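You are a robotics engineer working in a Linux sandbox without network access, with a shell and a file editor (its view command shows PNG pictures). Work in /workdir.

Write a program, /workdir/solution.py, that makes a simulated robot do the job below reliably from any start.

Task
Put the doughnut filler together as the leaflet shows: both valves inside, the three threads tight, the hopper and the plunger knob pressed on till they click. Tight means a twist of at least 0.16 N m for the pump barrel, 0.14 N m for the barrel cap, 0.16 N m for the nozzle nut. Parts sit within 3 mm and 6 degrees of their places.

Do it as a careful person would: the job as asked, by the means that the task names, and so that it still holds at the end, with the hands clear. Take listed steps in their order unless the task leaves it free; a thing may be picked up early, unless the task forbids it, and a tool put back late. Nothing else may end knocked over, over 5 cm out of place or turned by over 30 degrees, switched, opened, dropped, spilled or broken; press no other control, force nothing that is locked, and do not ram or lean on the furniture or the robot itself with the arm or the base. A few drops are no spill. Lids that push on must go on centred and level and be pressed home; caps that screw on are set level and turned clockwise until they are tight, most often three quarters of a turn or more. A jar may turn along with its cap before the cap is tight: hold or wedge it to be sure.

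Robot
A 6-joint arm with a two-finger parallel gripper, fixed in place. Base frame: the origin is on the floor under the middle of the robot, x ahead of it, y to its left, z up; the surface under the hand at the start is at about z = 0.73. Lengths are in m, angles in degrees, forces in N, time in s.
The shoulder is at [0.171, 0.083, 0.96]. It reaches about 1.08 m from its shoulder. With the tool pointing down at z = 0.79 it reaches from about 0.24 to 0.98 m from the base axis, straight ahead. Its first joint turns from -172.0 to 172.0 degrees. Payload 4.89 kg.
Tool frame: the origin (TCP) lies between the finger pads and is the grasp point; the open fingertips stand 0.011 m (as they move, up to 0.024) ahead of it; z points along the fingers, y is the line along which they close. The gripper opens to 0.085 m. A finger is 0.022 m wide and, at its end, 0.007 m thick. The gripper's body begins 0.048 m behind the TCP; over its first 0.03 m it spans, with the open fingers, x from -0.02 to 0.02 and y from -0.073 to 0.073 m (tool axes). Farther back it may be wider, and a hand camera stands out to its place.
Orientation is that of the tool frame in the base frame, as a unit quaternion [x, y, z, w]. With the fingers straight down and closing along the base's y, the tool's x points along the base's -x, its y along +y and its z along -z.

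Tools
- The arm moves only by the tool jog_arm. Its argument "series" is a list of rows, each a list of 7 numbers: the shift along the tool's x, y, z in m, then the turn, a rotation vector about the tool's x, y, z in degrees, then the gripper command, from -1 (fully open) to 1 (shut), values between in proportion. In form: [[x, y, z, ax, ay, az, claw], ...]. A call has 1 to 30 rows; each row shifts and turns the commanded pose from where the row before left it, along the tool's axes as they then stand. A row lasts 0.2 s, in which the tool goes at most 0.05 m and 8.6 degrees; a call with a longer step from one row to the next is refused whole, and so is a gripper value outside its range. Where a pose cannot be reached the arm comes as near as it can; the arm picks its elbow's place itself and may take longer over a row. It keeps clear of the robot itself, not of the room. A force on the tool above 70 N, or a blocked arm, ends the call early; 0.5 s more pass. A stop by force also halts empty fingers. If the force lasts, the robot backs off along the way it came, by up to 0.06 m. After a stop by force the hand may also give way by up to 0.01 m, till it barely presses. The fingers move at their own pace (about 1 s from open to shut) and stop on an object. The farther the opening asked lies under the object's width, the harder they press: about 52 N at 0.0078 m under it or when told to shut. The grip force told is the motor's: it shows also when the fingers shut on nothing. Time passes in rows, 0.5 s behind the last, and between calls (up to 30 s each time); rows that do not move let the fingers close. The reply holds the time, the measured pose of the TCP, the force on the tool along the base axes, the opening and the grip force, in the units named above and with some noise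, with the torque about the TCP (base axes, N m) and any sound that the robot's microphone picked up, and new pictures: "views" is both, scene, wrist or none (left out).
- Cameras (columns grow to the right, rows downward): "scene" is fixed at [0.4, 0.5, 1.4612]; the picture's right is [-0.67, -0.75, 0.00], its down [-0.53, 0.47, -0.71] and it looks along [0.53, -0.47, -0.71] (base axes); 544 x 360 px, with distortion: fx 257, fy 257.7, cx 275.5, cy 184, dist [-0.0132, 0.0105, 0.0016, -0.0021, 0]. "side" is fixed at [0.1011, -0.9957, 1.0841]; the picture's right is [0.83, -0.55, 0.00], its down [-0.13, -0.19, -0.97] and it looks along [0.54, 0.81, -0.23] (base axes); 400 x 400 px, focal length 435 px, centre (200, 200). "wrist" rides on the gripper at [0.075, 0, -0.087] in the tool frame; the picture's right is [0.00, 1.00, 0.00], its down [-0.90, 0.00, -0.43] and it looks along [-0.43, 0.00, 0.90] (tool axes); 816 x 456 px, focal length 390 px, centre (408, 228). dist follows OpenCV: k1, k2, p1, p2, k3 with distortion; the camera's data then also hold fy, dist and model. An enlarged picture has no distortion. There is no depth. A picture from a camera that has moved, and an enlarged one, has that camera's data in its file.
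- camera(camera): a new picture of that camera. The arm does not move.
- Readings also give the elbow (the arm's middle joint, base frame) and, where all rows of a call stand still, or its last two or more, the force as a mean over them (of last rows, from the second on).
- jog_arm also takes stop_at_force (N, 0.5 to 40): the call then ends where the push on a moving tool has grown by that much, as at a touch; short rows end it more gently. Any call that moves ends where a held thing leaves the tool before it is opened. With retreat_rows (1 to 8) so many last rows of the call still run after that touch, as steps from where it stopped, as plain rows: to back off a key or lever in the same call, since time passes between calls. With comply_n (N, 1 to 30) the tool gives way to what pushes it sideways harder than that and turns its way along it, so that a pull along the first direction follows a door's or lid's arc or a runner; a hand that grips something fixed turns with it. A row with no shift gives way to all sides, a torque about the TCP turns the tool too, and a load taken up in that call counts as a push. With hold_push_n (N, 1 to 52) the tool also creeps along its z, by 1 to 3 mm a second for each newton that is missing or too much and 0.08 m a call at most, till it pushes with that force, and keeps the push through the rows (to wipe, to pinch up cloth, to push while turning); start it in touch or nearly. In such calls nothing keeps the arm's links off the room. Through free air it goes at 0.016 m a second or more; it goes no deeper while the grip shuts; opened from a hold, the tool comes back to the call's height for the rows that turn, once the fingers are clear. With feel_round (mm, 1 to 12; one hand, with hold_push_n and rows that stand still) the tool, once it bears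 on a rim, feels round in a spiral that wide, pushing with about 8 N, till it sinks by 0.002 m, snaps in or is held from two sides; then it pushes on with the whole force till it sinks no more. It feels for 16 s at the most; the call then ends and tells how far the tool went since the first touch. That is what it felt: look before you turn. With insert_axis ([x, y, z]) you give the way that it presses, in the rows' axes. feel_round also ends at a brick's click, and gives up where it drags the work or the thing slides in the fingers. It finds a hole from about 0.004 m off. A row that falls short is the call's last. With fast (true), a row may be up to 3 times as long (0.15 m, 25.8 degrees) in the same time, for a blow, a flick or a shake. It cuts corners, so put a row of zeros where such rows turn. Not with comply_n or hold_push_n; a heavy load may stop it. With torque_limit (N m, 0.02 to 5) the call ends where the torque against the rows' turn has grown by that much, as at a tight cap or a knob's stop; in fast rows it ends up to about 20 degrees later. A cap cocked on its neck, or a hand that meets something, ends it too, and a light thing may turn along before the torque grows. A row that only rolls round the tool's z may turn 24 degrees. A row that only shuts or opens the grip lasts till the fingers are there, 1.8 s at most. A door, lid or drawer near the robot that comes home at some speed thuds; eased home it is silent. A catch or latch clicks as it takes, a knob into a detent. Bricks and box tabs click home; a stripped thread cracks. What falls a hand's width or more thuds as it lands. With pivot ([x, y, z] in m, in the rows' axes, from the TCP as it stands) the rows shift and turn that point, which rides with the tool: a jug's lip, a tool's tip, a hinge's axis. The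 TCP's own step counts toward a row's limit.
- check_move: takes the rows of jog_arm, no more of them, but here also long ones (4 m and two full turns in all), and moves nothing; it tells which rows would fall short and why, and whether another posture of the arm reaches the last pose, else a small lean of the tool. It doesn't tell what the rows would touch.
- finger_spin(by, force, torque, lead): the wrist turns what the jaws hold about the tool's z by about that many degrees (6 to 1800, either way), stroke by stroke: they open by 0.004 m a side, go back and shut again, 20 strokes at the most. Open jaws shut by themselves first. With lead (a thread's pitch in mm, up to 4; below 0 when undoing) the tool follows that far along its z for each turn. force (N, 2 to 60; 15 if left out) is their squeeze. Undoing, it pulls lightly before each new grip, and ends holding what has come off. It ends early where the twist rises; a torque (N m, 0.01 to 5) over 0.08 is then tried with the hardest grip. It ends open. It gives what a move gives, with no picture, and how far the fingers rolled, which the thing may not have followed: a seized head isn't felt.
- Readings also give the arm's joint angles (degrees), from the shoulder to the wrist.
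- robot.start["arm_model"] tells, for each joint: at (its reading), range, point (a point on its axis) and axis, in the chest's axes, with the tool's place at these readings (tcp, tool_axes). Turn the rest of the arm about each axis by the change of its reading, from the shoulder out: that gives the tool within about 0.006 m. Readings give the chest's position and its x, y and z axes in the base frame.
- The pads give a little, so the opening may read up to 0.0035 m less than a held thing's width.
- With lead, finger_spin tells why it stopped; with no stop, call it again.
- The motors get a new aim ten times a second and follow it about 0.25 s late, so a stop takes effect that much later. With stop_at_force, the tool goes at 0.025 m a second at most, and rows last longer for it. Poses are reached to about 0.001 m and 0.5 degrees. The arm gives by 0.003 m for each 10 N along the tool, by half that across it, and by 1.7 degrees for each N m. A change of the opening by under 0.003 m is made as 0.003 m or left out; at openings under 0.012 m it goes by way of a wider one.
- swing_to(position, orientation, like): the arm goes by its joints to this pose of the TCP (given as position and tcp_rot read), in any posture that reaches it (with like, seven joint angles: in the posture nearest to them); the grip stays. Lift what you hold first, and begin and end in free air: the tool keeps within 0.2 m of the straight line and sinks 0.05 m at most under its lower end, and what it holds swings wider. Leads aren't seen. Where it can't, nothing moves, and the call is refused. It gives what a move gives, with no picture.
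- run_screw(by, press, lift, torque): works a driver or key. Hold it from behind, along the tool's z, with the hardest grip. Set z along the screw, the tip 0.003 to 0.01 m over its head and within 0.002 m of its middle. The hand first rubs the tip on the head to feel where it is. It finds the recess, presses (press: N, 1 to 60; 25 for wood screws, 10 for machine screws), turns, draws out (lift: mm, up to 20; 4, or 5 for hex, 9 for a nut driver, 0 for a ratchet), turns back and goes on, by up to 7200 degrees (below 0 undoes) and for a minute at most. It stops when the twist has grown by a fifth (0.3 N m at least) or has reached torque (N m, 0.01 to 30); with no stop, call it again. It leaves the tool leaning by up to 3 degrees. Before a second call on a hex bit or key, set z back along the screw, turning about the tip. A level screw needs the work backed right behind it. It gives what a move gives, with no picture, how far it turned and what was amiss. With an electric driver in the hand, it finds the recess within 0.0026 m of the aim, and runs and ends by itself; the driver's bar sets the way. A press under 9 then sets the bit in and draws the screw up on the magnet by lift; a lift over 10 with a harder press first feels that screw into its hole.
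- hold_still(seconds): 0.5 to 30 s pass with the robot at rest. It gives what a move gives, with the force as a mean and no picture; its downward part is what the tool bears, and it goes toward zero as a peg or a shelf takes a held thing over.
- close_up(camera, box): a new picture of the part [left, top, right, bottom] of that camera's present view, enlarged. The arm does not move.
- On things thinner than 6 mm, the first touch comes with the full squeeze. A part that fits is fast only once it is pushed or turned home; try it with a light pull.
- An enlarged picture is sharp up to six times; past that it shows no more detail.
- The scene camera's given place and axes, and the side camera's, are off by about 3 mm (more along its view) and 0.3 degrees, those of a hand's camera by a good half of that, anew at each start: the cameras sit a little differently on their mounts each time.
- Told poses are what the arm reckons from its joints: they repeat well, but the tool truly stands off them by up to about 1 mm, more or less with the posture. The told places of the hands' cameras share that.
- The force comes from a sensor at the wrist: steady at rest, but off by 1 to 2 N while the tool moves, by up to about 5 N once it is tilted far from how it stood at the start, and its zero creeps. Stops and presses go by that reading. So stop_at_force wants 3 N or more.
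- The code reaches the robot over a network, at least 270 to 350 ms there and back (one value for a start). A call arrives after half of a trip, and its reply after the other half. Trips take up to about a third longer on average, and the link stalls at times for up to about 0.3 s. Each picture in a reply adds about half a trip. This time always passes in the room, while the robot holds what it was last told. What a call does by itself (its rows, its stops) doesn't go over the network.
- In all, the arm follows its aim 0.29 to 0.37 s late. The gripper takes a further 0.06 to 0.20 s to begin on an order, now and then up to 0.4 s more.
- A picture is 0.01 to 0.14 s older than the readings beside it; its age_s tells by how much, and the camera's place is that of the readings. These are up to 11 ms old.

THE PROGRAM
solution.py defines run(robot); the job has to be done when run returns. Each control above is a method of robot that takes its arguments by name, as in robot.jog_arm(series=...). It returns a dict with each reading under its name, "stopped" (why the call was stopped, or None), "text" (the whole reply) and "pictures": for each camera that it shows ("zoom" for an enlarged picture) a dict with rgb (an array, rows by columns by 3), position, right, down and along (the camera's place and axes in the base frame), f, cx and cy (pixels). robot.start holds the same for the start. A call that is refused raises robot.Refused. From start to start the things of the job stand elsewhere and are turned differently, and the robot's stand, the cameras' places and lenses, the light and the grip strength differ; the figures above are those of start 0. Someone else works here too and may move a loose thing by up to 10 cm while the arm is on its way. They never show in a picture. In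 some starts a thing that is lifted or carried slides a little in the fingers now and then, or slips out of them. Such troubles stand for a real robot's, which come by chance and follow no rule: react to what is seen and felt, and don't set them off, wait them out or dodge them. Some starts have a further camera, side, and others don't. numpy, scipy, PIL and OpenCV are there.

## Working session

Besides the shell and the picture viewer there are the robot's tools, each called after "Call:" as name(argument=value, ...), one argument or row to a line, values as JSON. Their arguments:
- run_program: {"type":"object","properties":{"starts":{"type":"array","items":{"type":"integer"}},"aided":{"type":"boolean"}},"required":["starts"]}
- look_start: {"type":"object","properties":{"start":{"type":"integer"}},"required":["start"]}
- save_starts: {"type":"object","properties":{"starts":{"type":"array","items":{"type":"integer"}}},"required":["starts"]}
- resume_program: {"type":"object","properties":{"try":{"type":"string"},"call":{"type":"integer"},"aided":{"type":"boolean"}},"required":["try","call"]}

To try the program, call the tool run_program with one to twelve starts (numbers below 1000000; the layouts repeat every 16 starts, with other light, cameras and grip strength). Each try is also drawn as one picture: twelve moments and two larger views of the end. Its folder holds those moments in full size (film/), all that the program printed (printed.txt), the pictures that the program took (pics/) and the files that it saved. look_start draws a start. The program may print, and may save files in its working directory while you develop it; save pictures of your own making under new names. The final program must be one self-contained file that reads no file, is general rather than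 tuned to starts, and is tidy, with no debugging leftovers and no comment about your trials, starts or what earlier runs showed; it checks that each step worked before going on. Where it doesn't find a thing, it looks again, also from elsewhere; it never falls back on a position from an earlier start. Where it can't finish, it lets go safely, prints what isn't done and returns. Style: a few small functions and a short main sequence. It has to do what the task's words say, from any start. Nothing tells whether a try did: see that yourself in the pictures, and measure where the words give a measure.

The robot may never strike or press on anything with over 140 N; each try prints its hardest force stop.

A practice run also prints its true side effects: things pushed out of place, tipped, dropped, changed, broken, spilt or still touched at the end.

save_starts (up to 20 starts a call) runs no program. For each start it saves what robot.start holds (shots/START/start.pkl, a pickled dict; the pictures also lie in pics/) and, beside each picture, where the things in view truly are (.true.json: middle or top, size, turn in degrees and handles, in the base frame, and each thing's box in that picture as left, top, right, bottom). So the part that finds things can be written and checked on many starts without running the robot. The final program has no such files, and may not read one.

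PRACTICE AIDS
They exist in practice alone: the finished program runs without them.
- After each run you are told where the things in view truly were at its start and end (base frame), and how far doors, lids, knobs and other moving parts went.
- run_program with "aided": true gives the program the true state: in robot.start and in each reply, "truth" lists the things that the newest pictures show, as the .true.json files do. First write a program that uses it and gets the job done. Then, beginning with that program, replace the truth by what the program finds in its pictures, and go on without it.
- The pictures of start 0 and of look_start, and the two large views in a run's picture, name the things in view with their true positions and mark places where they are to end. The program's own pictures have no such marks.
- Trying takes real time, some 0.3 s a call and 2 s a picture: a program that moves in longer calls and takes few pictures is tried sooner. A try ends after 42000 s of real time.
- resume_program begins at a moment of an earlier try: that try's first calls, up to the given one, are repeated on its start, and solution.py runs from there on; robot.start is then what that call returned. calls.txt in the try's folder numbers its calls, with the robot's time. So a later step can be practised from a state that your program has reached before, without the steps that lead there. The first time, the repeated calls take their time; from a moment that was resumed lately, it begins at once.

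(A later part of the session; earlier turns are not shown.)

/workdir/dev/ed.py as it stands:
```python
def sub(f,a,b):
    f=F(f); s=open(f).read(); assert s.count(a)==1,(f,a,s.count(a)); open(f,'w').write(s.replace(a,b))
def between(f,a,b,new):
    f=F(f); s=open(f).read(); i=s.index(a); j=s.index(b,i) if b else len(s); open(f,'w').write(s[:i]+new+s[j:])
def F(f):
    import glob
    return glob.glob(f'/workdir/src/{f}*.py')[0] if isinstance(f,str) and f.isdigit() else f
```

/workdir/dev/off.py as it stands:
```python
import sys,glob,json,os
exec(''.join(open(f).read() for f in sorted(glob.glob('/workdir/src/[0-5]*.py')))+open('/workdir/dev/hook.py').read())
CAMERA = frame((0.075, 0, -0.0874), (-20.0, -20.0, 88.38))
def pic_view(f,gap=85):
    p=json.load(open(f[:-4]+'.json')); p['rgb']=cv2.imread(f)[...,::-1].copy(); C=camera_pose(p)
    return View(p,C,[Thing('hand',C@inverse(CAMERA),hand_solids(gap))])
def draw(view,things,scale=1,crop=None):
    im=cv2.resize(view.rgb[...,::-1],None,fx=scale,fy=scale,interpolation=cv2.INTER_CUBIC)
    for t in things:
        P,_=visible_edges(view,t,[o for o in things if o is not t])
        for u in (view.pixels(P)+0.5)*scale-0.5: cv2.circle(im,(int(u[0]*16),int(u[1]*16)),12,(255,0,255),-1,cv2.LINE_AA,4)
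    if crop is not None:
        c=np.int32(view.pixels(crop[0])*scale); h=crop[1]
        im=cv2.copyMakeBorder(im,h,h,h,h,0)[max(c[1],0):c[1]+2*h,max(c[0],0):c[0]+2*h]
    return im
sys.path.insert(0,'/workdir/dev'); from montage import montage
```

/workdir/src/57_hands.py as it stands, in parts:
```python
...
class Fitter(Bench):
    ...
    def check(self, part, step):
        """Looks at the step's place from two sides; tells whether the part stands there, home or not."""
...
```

Call:
run_program(
  starts=[64,66,69,70,75,79],
)

```text
start 64: the program ran to its end; ended at 479 s after 169 calls; force stops 0; side effects: none; picture: runs/018_start64/film.png
truly, at the start (base frame, m): filler base middle [0.576, -0.226, 0.76], turned -24.0 degrees; valve middle [0.779, 0.03, 0.748], turned 116.0 degrees; valve middle [0.687, -0.079, 0.748], turned 26.0 degrees; piston middle [0.734, -0.4, 0.791], turned -105.0 degrees; return spring middle [0.634, -0.546, 0.745], turned -73.0 degrees; filling nozzle middle [0.531, -0.548, 0.772], turned -78.0 degrees; hopper lid middle [0.434, 0.149, 0.747], turned -16.0 degrees; pump barrel middle [0.371, -0.397, 0.749], turned -177.0 degrees; barrel cap middle [0.768, -0.27, 0.738], turned 102.0 degrees; plunger knob middle [0.532, -0.378, 0.744], turned 149.0 degrees; nozzle nut middle [0.812, -0.461, 0.738], turned -2.0 degrees; hopper middle [0.666, 0.129, 0.776], turned 142.0 degrees; order ticket middle [0.598, -0.618, 0.769], turned -90.0 degrees; ticket holder middle [0.598, -0.618, 0.742], turned -90.0 degrees; piston holder middle [0.734, -0.4, 0.741], turned -105.0 degrees
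truly, at the end (base frame, m): filler base middle [0.576, -0.226, 0.76], turned -24.0 degrees; valve middle [0.779, 0.03, 0.748], turned 116.0 degrees; valve middle [0.687, -0.079, 0.748], turned 26.0 degrees; piston middle [0.734, -0.4, 0.791], turned -105.0 degrees; return spring middle [0.634, -0.546, 0.745], turned -73.0 degrees; filling nozzle middle [0.531, -0.548, 0.772], turned -78.0 degrees; hopper lid middle [0.434, 0.149, 0.747], turned -16.0 degrees; pump barrel middle [0.371, -0.397, 0.749], turned -177.0 degrees; barrel cap middle [0.768, -0.27, 0.738], turned 102.0 degrees; plunger knob middle [0.532, -0.378, 0.744], turned 149.0 degrees; nozzle nut middle [0.812, -0.461, 0.738], turned -2.0 degrees; hopper middle [0.666, 0.129, 0.776], turned 142.0 degrees; draining board middle [0.648, 0.04, 0.739], turned -90.0 degrees; leaflet middle [0.917, -0.168, 0.863], turned -91.0 degrees
Stopped: no hopper was found. Not done: valve, valve, nozzle, nut, barrel, piston, cap, spring, knob, hopper, lid

start 66: the program ran to its end; ended at 2265 s after 1223 calls; force stops 0; side effects: none; picture: runs/018_start66/film.png
truly, at the start (base frame, m): filler base middle [0.579, -0.228, 0.76], turned -90.0 degrees; valve middle [0.392, 0.01, 0.748], turned 29.0 degrees; valve middle [0.349, -0.273, 0.748], turned -141.0 degrees; piston middle [0.603, -0.472, 0.791], turned -114.0 degrees; return spring middle [0.536, -0.427, 0.745], turned -17.0 degrees; filling nozzle middle [0.624, -0.549, 0.772], turned 135.0 degrees; hopper lid middle [0.417, 0.131, 0.747], turned -74.0 degrees; pump barrel middle [0.712, -0.604, 0.749], turned 18.0 degrees; barrel cap middle [0.452, -0.468, 0.738], turned 174.0 degrees; plunger knob middle [0.68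, -0.344, 0.744], turned -8.0 degrees; nozzle nut middle [0.408, -0.337, 0.738], turned 144.0 degrees; hopper middle [0.648, -0.006, 0.802], turned -86.0 degrees; draining board middle [0.604, -0.021, 0.739], turned -86.0 degrees
truly, at the end (base frame, m): filler base middle [0.579, -0.228, 0.76], turned -90.0 degrees; valve middle [0.58, -0.152, 0.789], turned 109.0 degrees; valve middle [0.578, -0.312, 0.789], turned -121.0 degrees; piston middle [0.579, -0.24, 0.837], turned -104.0 degrees; return spring middle [0.579, -0.24, 0.866], turned -7.0 degrees; filling nozzle middle [0.578, -0.312, 0.827], turned 145.0 degrees; hopper lid middle [0.417, 0.131, 0.747], turned -74.0 degrees; pump barrel middle [0.579, -0.24, 0.808], turned -146.0 degrees; barrel cap middle [0.579, -0.24, 0.843], turned -97.0 degrees; plunger knob middle [0.579, -0.24, 0.898], turned 23.0 degrees; nozzle nut middle [0.579, -0.312, 0.784], turned -122.0 degrees; hopper middle [0.579, -0.152, 0.846], turned -122.0 degrees; draining board middle [0.604, -0.02, 0.739], turned -85.0 degrees; leaflet middle [0.855, -0.301, 0.863], turned -93.0 degrees; piston holder middle [0.603, -0.472, 0.741], turned -114.0 degrees
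Stopped: the hopper could not be fitted. Not done: hopper, lid

start 69: the program ran to its end; ended at 2208 s after 1250 calls; force stops 0; side effects: none; picture: runs/018_start69/film.png
truly, at the start (base frame, m): filler base middle [0.578, -0.185, 0.76], turned -90.0 degrees; valve middle [0.401, -0.106, 0.748], turned 109.0 degrees; valve middle [0.762, 0.11, 0.748], turned -167.0 degrees; piston middle [0.636, -0.451, 0.791], turned -69.0 degrees; return spring middle [0.544, -0.369, 0.745], turned 165.0 degrees; filling nozzle middle [0.721, -0.44, 0.772], turned -171.0 degrees; hopper lid middle [0.73, 0.29, 0.747], turned -71.0 degrees; pump barrel middle [0.453, -0.191, 0.749], turned 135.0 degrees; barrel cap middle [0.479, -0.419, 0.738], turned -150.0 degrees; plunger knob middle [0.56, -0.474, 0.744], turned 102.0 degrees; nozzle nut middle [0.663, -0.354, 0.738], turned -61.0 degrees; hopper middle [0.704, -0.169, 0.77], turned -2.0 degrees; piston holder middle [0.636, -0.451, 0.741], turned -69.0 degrees; order ticket middle [0.548, -0.618, 0.769], turned -90.0 degrees; leaflet middle [0.867, -0.185, 0.863], turned -90.0 degrees; ticket holder middle [0.548, -0.618, 0.742], turned -90.0 degrees
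truly, at the end (base frame, m): filler base middle [0.578, -0.185, 0.76], turned -90.0 degrees; valve middle [0.579, -0.27, 0.789], turned -161.0 degrees; valve middle [0.579, -0.109, 0.789], turned 163.0 degrees; piston middle [0.578, -0.197, 0.838], turned -54.0 degrees; return spring middle [0.544, -0.369, 0.745], turned 165.0 degrees; filling nozzle middle [0.579, -0.269, 0.827], turned -174.0 degrees; hopper lid middle [0.73, 0.29, 0.747], turned -71.0 degrees; pump barrel middle [0.578, -0.197, 0.808], turned 171.0 degrees; barrel cap middle [0.578, -0.197, 0.843], turned -56.0 degrees; plunger knob middle [0.56, -0.474, 0.744], turned 102.0 degrees; nozzle nut middle [0.578, -0.269, 0.784], turned -46.0 degrees; hopper middle [0.704, -0.169, 0.77], turned -2.0 degrees; leaflet middle [0.867, -0.185, 0.863], turned -90.0 degrees; draining board middle [0.598, 0.04, 0.739], turned -90.0 degrees; piston holder middle [0.636, -0.451, 0.741], turned -69.0 degrees
cap: the cap is not where it was
Stopped: the cap could not be fitted. Not done: cap, spring, knob, hopper, lid

start 70: the program ran to its end; ended at 380 s after 135 calls; force stops 0; side effects: none; picture: runs/018_start70/film.png
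truly, at the start (base frame, m): filler base middle [0.735, 0.111, 0.76], turned 78.0 degrees; valve middle [0.571, 0.139, 0.748], turned 47.0 degrees; valve middle [0.615, 0.189, 0.748], turned -71.0 degrees; piston middle [0.926, -0.032, 0.791], turned -123.0 degrees; return spring middle [0.887, 0.073, 0.745], turned 60.0 degrees; filling nozzle middle [0.752, -0.125, 0.772], turned 139.0 degrees; hopper lid middle [0.677, 0.561, 0.747], turned 145.0 degrees; pump barrel middle [0.578, 0.022, 0.749], turned -8.0 degrees; barrel cap middle [0.879, -0.151, 0.738], turned -116.0 degrees; plunger knob middle [0.542, 0.237, 0.744], turned -51.0 degrees; nozzle nut middle [0.63, -0.106, 0.738], turned 19.0 degrees; hopper middle [0.882, 0.573, 0.77], turned -78.0 degrees; order ticket middle [0.698, -0.268, 0.769], turned -90.0 degrees; sealed chocolate doughnut middle [0.671, -0.381, 0.77], turned -90.0 degrees; ticket holder middle [0.698, -0.268, 0.742], turned -90.0 degrees; sealed pineapple doughnut middle [0.728, -0.381, 0.77], turned -90.0 degrees
truly, at the end (base frame, m): filler base middle [0.735, 0.111, 0.76], turned 78.0 degrees; valve middle [0.571, 0.139, 0.748], turned 47.0 degrees; valve middle [0.615, 0.189, 0.748], turned -71.0 degrees; piston middle [0.926, -0.032, 0.791], turned -123.0 degrees; return spring middle [0.887, 0.073, 0.745], turned 60.0 degrees; filling nozzle middle [0.752, -0.125, 0.772], turned 139.0 degrees; hopper lid middle [0.677, 0.561, 0.747], turned 145.0 degrees; pump barrel middle [0.578, 0.022, 0.749], turned -8.0 degrees; barrel cap middle [0.879, -0.151, 0.738], turned -116.0 degrees; plunger knob middle [0.542, 0.237, 0.744], turned -51.0 degrees; nozzle nut middle [0.63, -0.106, 0.738], turned 19.0 degrees; hopper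 middle [0.882, 0.573, 0.77], turned -78.0 degrees; draining board middle [0.748, 0.39, 0.739], turned -90.0 degrees; leaflet middle [1.021, 0.245, 0.863], turned -91.0 degrees
Stopped: there is no room to look. Not done: valve, valve, nozzle, nut, barrel, piston, cap, spring, knob, hopper, lid

start 75: the program ran to its end; ended at 2086 s after 1148 calls; force stops 0; side effects: none; picture: runs/018_start75/film.png
truly, at the start (base frame, m): filler base middle [0.579, -0.289, 0.76], turned -86.0 degrees; valve middle [0.734, -0.158, 0.748], turned 115.0 degrees; valve middle [0.461, -0.241, 0.748], turned -66.0 degrees; piston middle [0.753, -0.522, 0.791], turned -52.0 degrees; return spring middle [0.74, -0.317, 0.745], turned -140.0 degrees; filling nozzle middle [0.707, -0.372, 0.772], turned 92.0 degrees; hopper lid middle [0.645, 0.126, 0.747], turned 120.0 degrees; pump barrel middle [0.55, -0.506, 0.749], turned -171.0 degrees; barrel cap middle [0.395, -0.276, 0.738], turned -4.0 degrees; plunger knob middle [0.359, -0.441, 0.744], turned -131.0 degrees; nozzle nut middle [0.335, -0.539, 0.738], turned 167.0 degrees; hopper middle [0.406, -0.11, 0.77], turned 160.0 degrees; draining board middle [0.598, -0.06, 0.739], turned -90.0 degrees; leaflet middle [0.874, -0.244, 0.863], turned -89.0 degrees
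truly, at the end (base frame, m): filler base middle [0.579, -0.289, 0.76], turned -86.0 degrees; valve middle [0.585, -0.373, 0.789], turned 84.0 degrees; valve middle [0.574, -0.213, 0.789], turned -56.0 degrees; piston middle [0.58, -0.3, 0.838], turned -48.0 degrees; return spring middle [0.74, -0.317, 0.745], turned -140.0 degrees; filling nozzle middle [0.585, -0.373, 0.827], turned 80.0 degrees; hopper lid middle [0.645, 0.126, 0.747], turned 120.0 degrees; pump barrel middle [0.58, -0.301, 0.808], turned -150.0 degrees; barrel cap middle [0.58, -0.301, 0.843], turned 79.0 degrees; plunger knob middle [0.359, -0.441, 0.744], turned -131.0 degrees; nozzle nut middle [0.585, -0.372, 0.784], turned -96.0 degrees; hopper middle [0.406, -0.11, 0.77], turned 160.0 degrees; leaflet middle [0.874, -0.244, 0.863], turned -89.0 degrees; draining board middle [0.598, -0.06, 0.739], turned -90.0 degrees; piston holder middle [0.753, -0.522, 0.741], turned -52.0 degrees
Stopped: the cap could not be fitted. Not done: cap, spring, knob, hopper, lid

start 79: the program ran to its end; ended at 2323 s after 1282 calls; force stops 0; side effects: none; picture: runs/018_start79/film.png
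truly, at the start (base frame, m): filler base middle [0.555, 0.22, 0.76], turned -152.0 degrees; valve middle [0.496, 0.492, 0.752], turned -94.0 degrees; valve middle [0.72, 0.303, 0.748], turned -46.0 degrees; piston middle [0.86, 0.214, 0.791], turned -31.0 degrees; return spring middle [0.956, 0.236, 0.745], turned 23.0 degrees; filling nozzle middle [0.918, 0.053, 0.772], turned -86.0 degrees; hopper lid middle [0.348, 0.602, 0.747], turned 43.0 degrees; pump barrel middle [0.979, 0.185, 0.749], turned -127.0 degrees; barrel cap middle [0.746, 0.169, 0.738], turned 130.0 degrees; plunger knob middle [0.782, 0.107, 0.744], turned 8.0 degrees; nozzle nut middle [0.711, 0.0, 0.738], turned 153.0 degrees; hopper middle [0.611, 0.488, 0.775], turned 15.0 degrees; piston holder middle [0.86, 0.214, 0.741], turned -31.0 degrees; order ticket middle [0.895, -0.05, 0.769], turned -45.0 degrees; ticket holder middle [0.895, -0.05, 0.742], turned -45.0 degrees; draining board middle [0.48, 0.452, 0.739], turned -35.0 degrees
truly, at the end (base frame, m): filler base middle [0.555, 0.221, 0.76], turned -152.0 degrees; valve middle [0.481, 0.182, 0.789], turned -119.0 degrees; valve middle [0.623, 0.256, 0.789], turned -47.0 degrees; piston middle [0.544, 0.215, 0.837], turned -34.0 degrees; return spring middle [0.544, 0.216, 0.866], turned -36.0 degrees; filling nozzle middle [0.481, 0.182, 0.827], turned -66.0 degrees; hopper lid middle [0.348, 0.602, 0.747], turned 43.0 degrees; pump barrel middle [0.545, 0.215, 0.808], turned -66.0 degrees; barrel cap middle [0.545, 0.215, 0.843], turned -134.0 degrees; plunger knob middle [0.544, 0.215, 0.898], turned 18.0 degrees; nozzle nut middle [0.481, 0.182, 0.784], turned -119.0 degrees; hopper middle [0.623, 0.256, 0.846],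 turned 103.0 degrees; leaflet middle [0.814, 0.482, 0.863], turned -45.0 degrees; draining board middle [0.48, 0.452, 0.739], turned -35.0 degrees; piston holder middle [0.86, 0.214, 0.741], turned -31.0 degrees
Stopped: the hopper could not be fitted. Not done: hopper, lid
```

```bash
cd /workdir
awk '/STATE 5/{p=1} p' runs/018_start66/log.txt | grep -v "turn 30" | grep -v "base check" | head -125 | cut -c1-200
```

```text
STATE 5 time 1271.9
   fit#46 piston grasp 0.75 moved [-0.2, -0.7, -0.0] 0.0 tilt 0.0 z 4.0
   fit#47 piston grasp 0.7 moved [-0.1, -0.6, -0.0] 0.0 tilt 0.1 z 4.3
 grasp piston t1294 z125.0 F[-0.8, -0.4, 0.8] w9.9/50 inhand [-0.3, 0.5, 120.8] lean 0.0
   fit#48 piston check_held 0.71 moved [-0.1, 0.1, -0.0] 0.0 tilt 0.1 z 34.3
   fit#49 piston check_held 0.66 moved [-0.1, 0.0, -0.0] 0.0 tilt 0.3 z 135.9
   fit#49 base insert 0.72 moved [0.2, 0.1, -0.0] 0.0 tilt 0.1 z -0.0
   fit#50 barrel insert 0.67 moved [0.1, -0.4, 0.0] 0.0 tilt 0.2 z 39.2
 lower gap 0.4 off [0.0, -0.4] tilt 0.0 t1318 z171.1 F[-3.2, 1.8, 21.8] w9.9/50
 push 15  t1321 z171.1 F[-2.3, 1.2, 14.9] w9.9/50 foot 50.3 mean force: [-1.54, 1.67, 15.21]
 push 25  t1325 z171.1 F[-3.2, 2.3, 24.0] w9.9/50 foot 50.3 mean force: [-3.19, 2.24, 23.27]
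 push 38  t1328 z156.0 F[-0.5, 1.8, 30.6] w9.9/50 foot 35.3 mean force: [-2.04, 2.64, 30.21]
   fit#51 piston check 0.63 moved [0.0, -0.3, 0.2] 0.3 tilt 0.3 z 50.2
   fit#52 piston check 0.62 moved [0.0, -0.3, -4.6] 0.3 tilt 0.3 z 50.3
   fit#53 piston check 0.61 moved [0.0, -0.3, -9.3] 0.3 tilt 0.3 z 50.6
   fit#54 piston check 0.46 moved [-0.2, -0.1, -0.4] 0.2 tilt 0.2 z 64.6
   fit#55 piston check 0.43 moved [-0.2, -0.2, -0.5] 0.2 tilt 0.3 z 69.5
   fit#56 piston check 0.4 moved [0.1, 0.1, -1.6] 0.4 tilt 0.3 z 73.4
   fit#57 piston check 0.39 moved [0.0, 0.0, -1.5] 0.3 tilt 0.3 z 78.4
   fit#58 piston check 0.36 moved [0.1, 0.4, 0.3] 0.5 tilt 0.4 z 85.3
   fit#59 piston check 0.35 moved [0.0, 0.4, -2.5] 0.3 tilt 0.2 z 87.4
   fit#60 piston check 0.33 moved [-0.0, 0.3, -1.5] 0.3 tilt 0.3 z 93.5
   fit#61 piston check 0.32 moved [0.0, 0.7, 0.2] 0.6 tilt 0.6 z 100.1
   fit#62 piston check 0.33 moved [-0.4, -0.1, 2.3] 0.4 tilt 0.5 z 107.3
   fit#63 piston check 0.33 moved [-0.3, 0.1, -1.9] 0.1 tilt 0.1 z 108.0
CHECK piston True 0.2 tilt 0.3 t1353 z215.6 F[-0.6, -0.8, 0.6] w85.3/0
STATE 6 time 1353.2
   fit#64 cap grasp 0.76 moved [-0.9, 1.6, 0.0] 0.0 tilt 0.0 z 0.0
   fit#65 cap grasp 0.74 moved [0.5, 0.0, -0.0] 0.0 tilt 0.1 z 0.6
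 grasp cap t1378 z26.2 F[-1.0, -0.8, 0.6] w47.6/49 inhand [-0.0, 0.0, 25.7] lean 0.0
   fit#66 cap check_held 0.78 moved [-0.0, -0.0, -0.0] 0.0 tilt 0.1 z 30.7
   fit#67 cap check_held 0.73 moved [-0.0, -0.0, -0.0] 0.0 tilt 0.3 z 185.5
   fit#67 base insert 0.73 moved [0.2, 0.1, -0.0] 0.0 tilt 0.1 z -0.0
   fit#68 piston insert 0.56 moved [0.1, 0.1, -0.0] 0.0 tilt 0.3 z 50.2
    ~ t1404 z135.4 F[-1.0, -1.8, 0.7] w47.6/49 stopped in row 30: F
 lower gap 6.8 off [-0.1, -0.7] tilt 0.0 t1404 z135.4 F[-1.0, -1.8, 0.7] w47.6/49
    ~ t1622 z132.6 F[-1.6, 0.1, 0.5] w47.6/48 stopped in row 8: the torque grew by the amount asked; the commanded pose is now the measured one
    turn 0.7 yaw 9.4 z132.8 F[-0.5, -0.8, 9.6] T[0.06, -0.12, 0.24]
    turn 0.7 yaw 8.3 z132.8 F[-0.2, -0.8, 8.9] T[0.06, 0.02, 0.25]
    turn 0.7 yaw 7.7 z132.8 F[-2.2, 1.0, 8.8] T[-0.06, -0.13, 0.23]
    turn 0.7 yaw 7.1 z132.9 F[0.0, -1.2, 8.7] T[0.11, 0.04, 0.23]
    turn 0.7 yaw 6.6 z132.9 F[-1.5, 0.8, 9.2] T[0.07, 0.07, 0.24]
    turn 0.7 yaw 5.8 z132.9 F[0.2, -1.2, 8.3] T[0.09, 0.04, 0.23]
    turn 0.7 yaw 5.2 z132.9 F[-3.2, 0.9, 8.9] T[0.04, -0.43, 0.25]
    turn 0.7 yaw 4.1 z132.9 F[-3.0, 1.0, 8.8] T[0.03, -0.39, 0.25]
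    turn 0.7 yaw 3.5 z132.9 F[-2.9, 1.3, 8.8] T[-0.04, -0.4, 0.25]
    turn 0.7 yaw 2.9 z132.9 F[-2.9, 1.3, 9.3] T[-0.14, -0.26, 0.23]
    turn 0.7 yaw 2.3 z132.9 F[-3.3, 1.4, 8.7] T[-0.06, -0.46, 0.3]
 tighten True
   fit#69 cap check 0.73 moved [0.0, -0.1, 1.9] 0.3 tilt 0.4 z 104.8
   fit#70 cap check 0.73 moved [0.0, -0.1, -3.1] 0.3 tilt 0.4 z 104.8
CHECK cap True 1.9 tilt 0.4 t1704 z185.2 F[-1.5, -0.5, 0.0] w85.3/0
STATE 7 time 1704.5
   fit#71 spring grasp 0.6 moved [-0.2, 0.2, -0.0] 0.0 tilt 0.0 z 0.0
   fit#72 spring grasp 0.64 moved [-0.2, -0.2, -0.0] 0.0 tilt 0.1 z 0.5
 grasp spring t1729 z40.2 F[-1.3, -0.7, 0.6] w17.7/50 inhand [-0.2, -0.2, 39.7] lean 0.0
   fit#73 spring check_held 0.66 moved [0.2, -0.1, -0.0] 0.0 tilt 0.1 z 30.1
   fit#74 spring check_held 0.6 moved [0.0, 0.1, -0.0] 0.0 tilt 0.1 z 184.4
   fit#74 base insert 0.66 moved [0.2, 0.0, -0.0] 0.0 tilt 0.1 z -0.1
   fit#75 piston insert 0.64 moved [-0.4, 0.0, -0.0] 0.0 tilt 0.3 z 50.2
    ~ t1750 z160.9 F[-1.6, -1.0, 0.7] w17.7/50 stopped in row 26: F
 lower gap 2.3 off [0.6, -0.4] tilt 0.0 t1750 z160.9 F[-1.6, -1.0, 0.7] w17.7/50
   fit#76 spring check 0.65 moved [-0.3, -0.2, -0.5] 0.9 tilt 1.0 z 118.4
CHECK spring True -0.5 tilt 1.0 t1769 z198.7 F[-1.5, -0.6, -0.3] w85.3/0
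STATE 8 time 1769.2
   fit#77 knob grasp 0.65 moved [-0.3, -0.2, 0.0] 0.0 tilt 0.0 z 0.0
   fit#78 knob grasp 0.61 moved [0.4, -0.2, 0.0] 0.0 tilt 0.1 z 0.6
 grasp knob t1792 z39.7 F[-1.6, -0.6, 0.2] w38.8/48 inhand [-0.5, -0.1, 39.2] lean 0.0
   fit#79 knob check_held 0.61 moved [-0.0, -0.0, 0.0] 0.0 tilt 0.1 z 30.8
   fit#80 knob check_held 0.64 moved [-0.0, 0.0, 0.0] 0.0 tilt 0.1 z 185.0
   fit#80 base insert 0.72 moved [0.1, -0.0, -0.0] 0.0 tilt 0.1 z -0.1
   fit#81 piston insert 0.35 moved [0.2, -0.3, -0.0] 0.0 tilt 0.3 z 50.2
    ~ t1810 z193.9 F[-1.3, -0.9, 0.9] w38.8/49 stopped in row 10: F
 lower gap 1.8 off [0.6, 0.1] tilt 0.0 t1810 z193.9 F[-1.3, -0.9, 0.9] w38.8/49
 push 20  t1813 z193.4 F[-1.8, -0.5, 19.5] w38.8/48 foot 154.2 mean force: [-1.97, -0.51, 17.85]
    ~ t1817 z192.2 F[-3.6, 0.3, 35.4] w38.8/48 mf: [-3.53, 0.18, 33.61] | heard: snap
 push 35  t1817 z192.2 F[-3.6, 0.3, 35.4] w38.8/48 foot 153.0 mean force: [-3.53, 0.18, 33.61] | heard: snap
 push 52  t1820 z192.0 F[-4.1, 0.7, 51.1] w38.8/48 foot 152.8 mean force: [-4.56, 0.98, 50.27]
   fit#82 knob check 0.67 moved [0.1, -0.3, 0.1] 2.4 tilt 2.4 z 153.0
   fit#83 knob check 0.67 moved [0.1, -0.3, -4.9] 2.3 tilt 2.3 z 153.0
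   fit#84 knob check 0.42 moved [-0.4, 0.0, -2.6] 0.5 tilt 0.4 z 160.3
CHECK knob True 0.1 tilt 2.3 t1845 z234.7 F[-1.6, -1.2, -0.6] w85.3/0
STATE 9 time 1844.9
   fit#85 hopper grasp 0.48 moved [-1.6, 0.3, 0.0] 0.0 tilt 0.0 z 6.5
   fit#86 hopper grasp 0.63 moved [-0.4, 0.6, 2.1] 0.8 tilt 0.8 z 8.6
 grasp hopper t1868 z145.4 F[-1.1, -1.0, 0.4] w5.4/48 inhand [42.7, 44.7, 129.7] lean 20.0
   fit#87 hopper check_held 0.57 moved [0.3, 0.2, 0.0] 0.0 tilt 1.0 z 39.1
   fit#88 hopper check_held 0.63 moved [0.7, 1.3, 0.2] 0.8 tilt 1.6 z 39.2
   fit#89 hopper check_held 0.63 moved [0.0, 0.0, 0.0] 0.0 tilt 0.0 z 81.1
   fit#90 hopper check_held 0.64 moved [0.3, 0.2, 0.1] 0.2 tilt 0.2 z 81.2
   fit#90 base insert 0.68 moved [0.3, -0.4, -0.0] 0.0 tilt 0.1 z -0.1
    ~ t1886 z190.7 F[-1.8, 0.1, 0.4] w5.4/49 stopped in row 9: F
 lower gap 4.4 off [-0.3, -0.1] tilt 0.0 t1886 z190.7 F[-1.8, 0.1, 0.4] w5.4/49
    ~ t1905 z193.4 F[-1.0, -0.6, 1.1] w84.0/1 stopped in row 7: F
 push 20  t1908 z193.2 F[-2.7, -0.2, 21.2] w83.6/12 foot None mean force: [-2.43, -0.39, 18.56]
    ~ t1912 z190.7 F[-5.6, 1.5, 34.9] w86.0/21 mf: [-5.52, 1.39, 32.79] | heard: snap
 push 35  t1912 z190.7 F[-5.6, 1.5, 34.9] w86.0/21 foot None mean force: [-5.52, 1.39, 32.79] | heard: snap
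 push 52  t1915 z190.1 F[-9.2, 3.5, 52.9] w87.0/28 foot None mean force: [-8.84, 3.31, 50.57]
    ~ t1917 z215.3 F[-1.7, -0.6, -0.4] w84.0/0 stopped in row 5: the held thing left the tool; the commanded pose is now the measured one
   fit#91 hopper check 0.49 moved [-0.2, 0.4, 2.8] 0.4 tilt 0.5 z 51.7
   fit#92 hopper check 0.49 moved [-0.2, 0.3, -1.9] 0.4 tilt 0.5 z 51.9
   fit#93 hopper check 0.46 moved [-0.1, 0.6, -6.0] 0.3 tilt 0.3 z 52.8
CHECK hopper True 2.8 tilt 0.5 t1930 z230.3 F[-1.3, -0.7, 0.0] w84.0/0
   fit#94 hopper grasp 0.54 moved [-1.9, 1.8, 0.0] 0.0 tilt 0.5 z 51.7
    ~ t1951 z189.5 F[-0.2, 0.0, 0.0] w5.4/49 mf: [-0.2, 0.03, -0.07] | heard: pop
   fit#95 hopper grasp 0.66 moved [0.9, -0.8, 0.0] 1.2 tilt 1.3 z 52.0
 grasp hopper t1952 z189.8 F[0.1, 0.4, 0.1] w5.4/48 inhand [42.0, -45.0, 131.5] lean 20.0
    ~ t1966 z193.1 F[-3.0, -1.4, 7.6] w81.3/5 stopped in row 7: F
    ~ t1970 z192.3 F[-4.7, 1.7, 19.7] w83.6/12 mf: [-4.65, 1.75, 18.66] | heard: snap
 push 20  t1970 z192.3 F[-4.7, 1.7, 19.7] w83.6/12 foot None mean force: [-4.65, 1.75, 18.66] | heard: snap
 push 35  t1973 z191.7 F[-5.5, 2.0, 33.9] w84.7/19 foot None mean force: [-6.98, 2.78, 33.54]
 push 52  t1977 z190.9 F[-8.7, 3.6, 51.9] w86.0/24 foot None mean force: [-8.72, 3.75, 50.39]
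    ~ t1978 z213.8 F[-0.8, -0.6, -0.5] w85.3/0 stopped in row 5: the held thing left the tool; the commanded pose is now the measured one
   fit#96 hopper check 0.48 moved [-0.4, 0.7, 2.8] 0.4 tilt 0.4 z 51.7
   fit#97 hopper check 0.48 moved [-0.4, 0.7, -1.7] 0.3 tilt 0.4 z 52.1
   fit#98 hopper check 0.47 moved [-0.3, 0.7, -6.2] 0.3 tilt 0.3 z 52.6
CHECK hopper True 2.8 tilt 0.4 t1991 z229.4 F[-0.8, -1.2, -0.1] w85.3/0
   fit#99 hopper grasp 0.56 moved [-2.2, 2.6, 0.0] 0.0 tilt 0.4 z 51.7
   fit#100 hopper grasp 0.66 moved [1.6, -1.5, -0.2] 0.7 tilt 0.5 z 51.6
 grasp hopper t2014 z189.9 F[3.3, -2.6, -0.3] w6.1/49 inhand [42.8, -44.0, 131.3] lean 20.0
    ~ t2038 z192.4 F[-0.9, -0.7, 1.1] w84.0/0 stopped in row 6: F
 push 20  t2041 z192.4 F[-5.3, 2.0, 21.5] w83.6/12 foot None mean force: [-4.69, 1.67, 18.81]
 push 35  t2045 z190.9 F[-6.5, 4.3, 34.9] w86.0/21 foot None mean force: [-6.89, 3.76, 33.34]
 push 52  t2048 z190.1 F[-9.1, 5.5, 51.7] w87.0/27 foot None mean force: [-8.98, 5.72, 50.38]
    ~ t2050 z215.8 F[-0.6, -0.3, -0.6] w84.3/0 stopped in row 5: the held thing left the tool; the commanded pose is now the measured one
```

```bash
cd /workdir && ls && cat mk.sh && wc -l src/* dev/*
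```

```text
dev
mk.sh
pics
runs
shots
solution.py
src
start0
tmp
#!/bin/bash
# usage: mk.sh [dev files...]  -> solution.py
cd /workdir; cat src/[0-5]*.py "$@" > solution.py; python3 -c "exec(open('solution.py').read())"
   168 src/00_geometry.py
    72 src/10_parts.py
   145 src/20_vision.py
   180 src/30_survey.py
   134 src/40_arm.py
    44 src/50_plan.py
   135 src/55_scout.py
   284 src/57_hands.py
    79 src/59_main.py
    26 dev/c1.py
    59 dev/dbg.py
    14 dev/e1.py
    24 dev/e2.py
    52 dev/e3.py
    35 dev/e4.py
    14 dev/e5.py
     7 dev/ed.py
    22 dev/g1.py
    21 dev/g2.py
    71 dev/geo.py
    26 dev/hook.py
     1 dev/k1.py
    52 dev/lib0.py
     9 dev/m1.py
    29 dev/m2.py
    26 dev/m3.py
    21 dev/m4.py
    51 dev/m5.py
    14 dev/m6.py
    14 dev/montage.py
    16 dev/off.py
    23 dev/prof.py
    36 dev/prof2.py
    32 dev/rect.py
    12 dev/t_bar.py
    10 dev/t_col.py
    13 dev/t_dbg.py
    10 dev/t_hop.py
    14 dev/t_p2.py
    40 dev/t_plan.py
    19 dev/t_survey.py
     1 dev/ts.sh
    87 dev/x1.py
  2142 total
```

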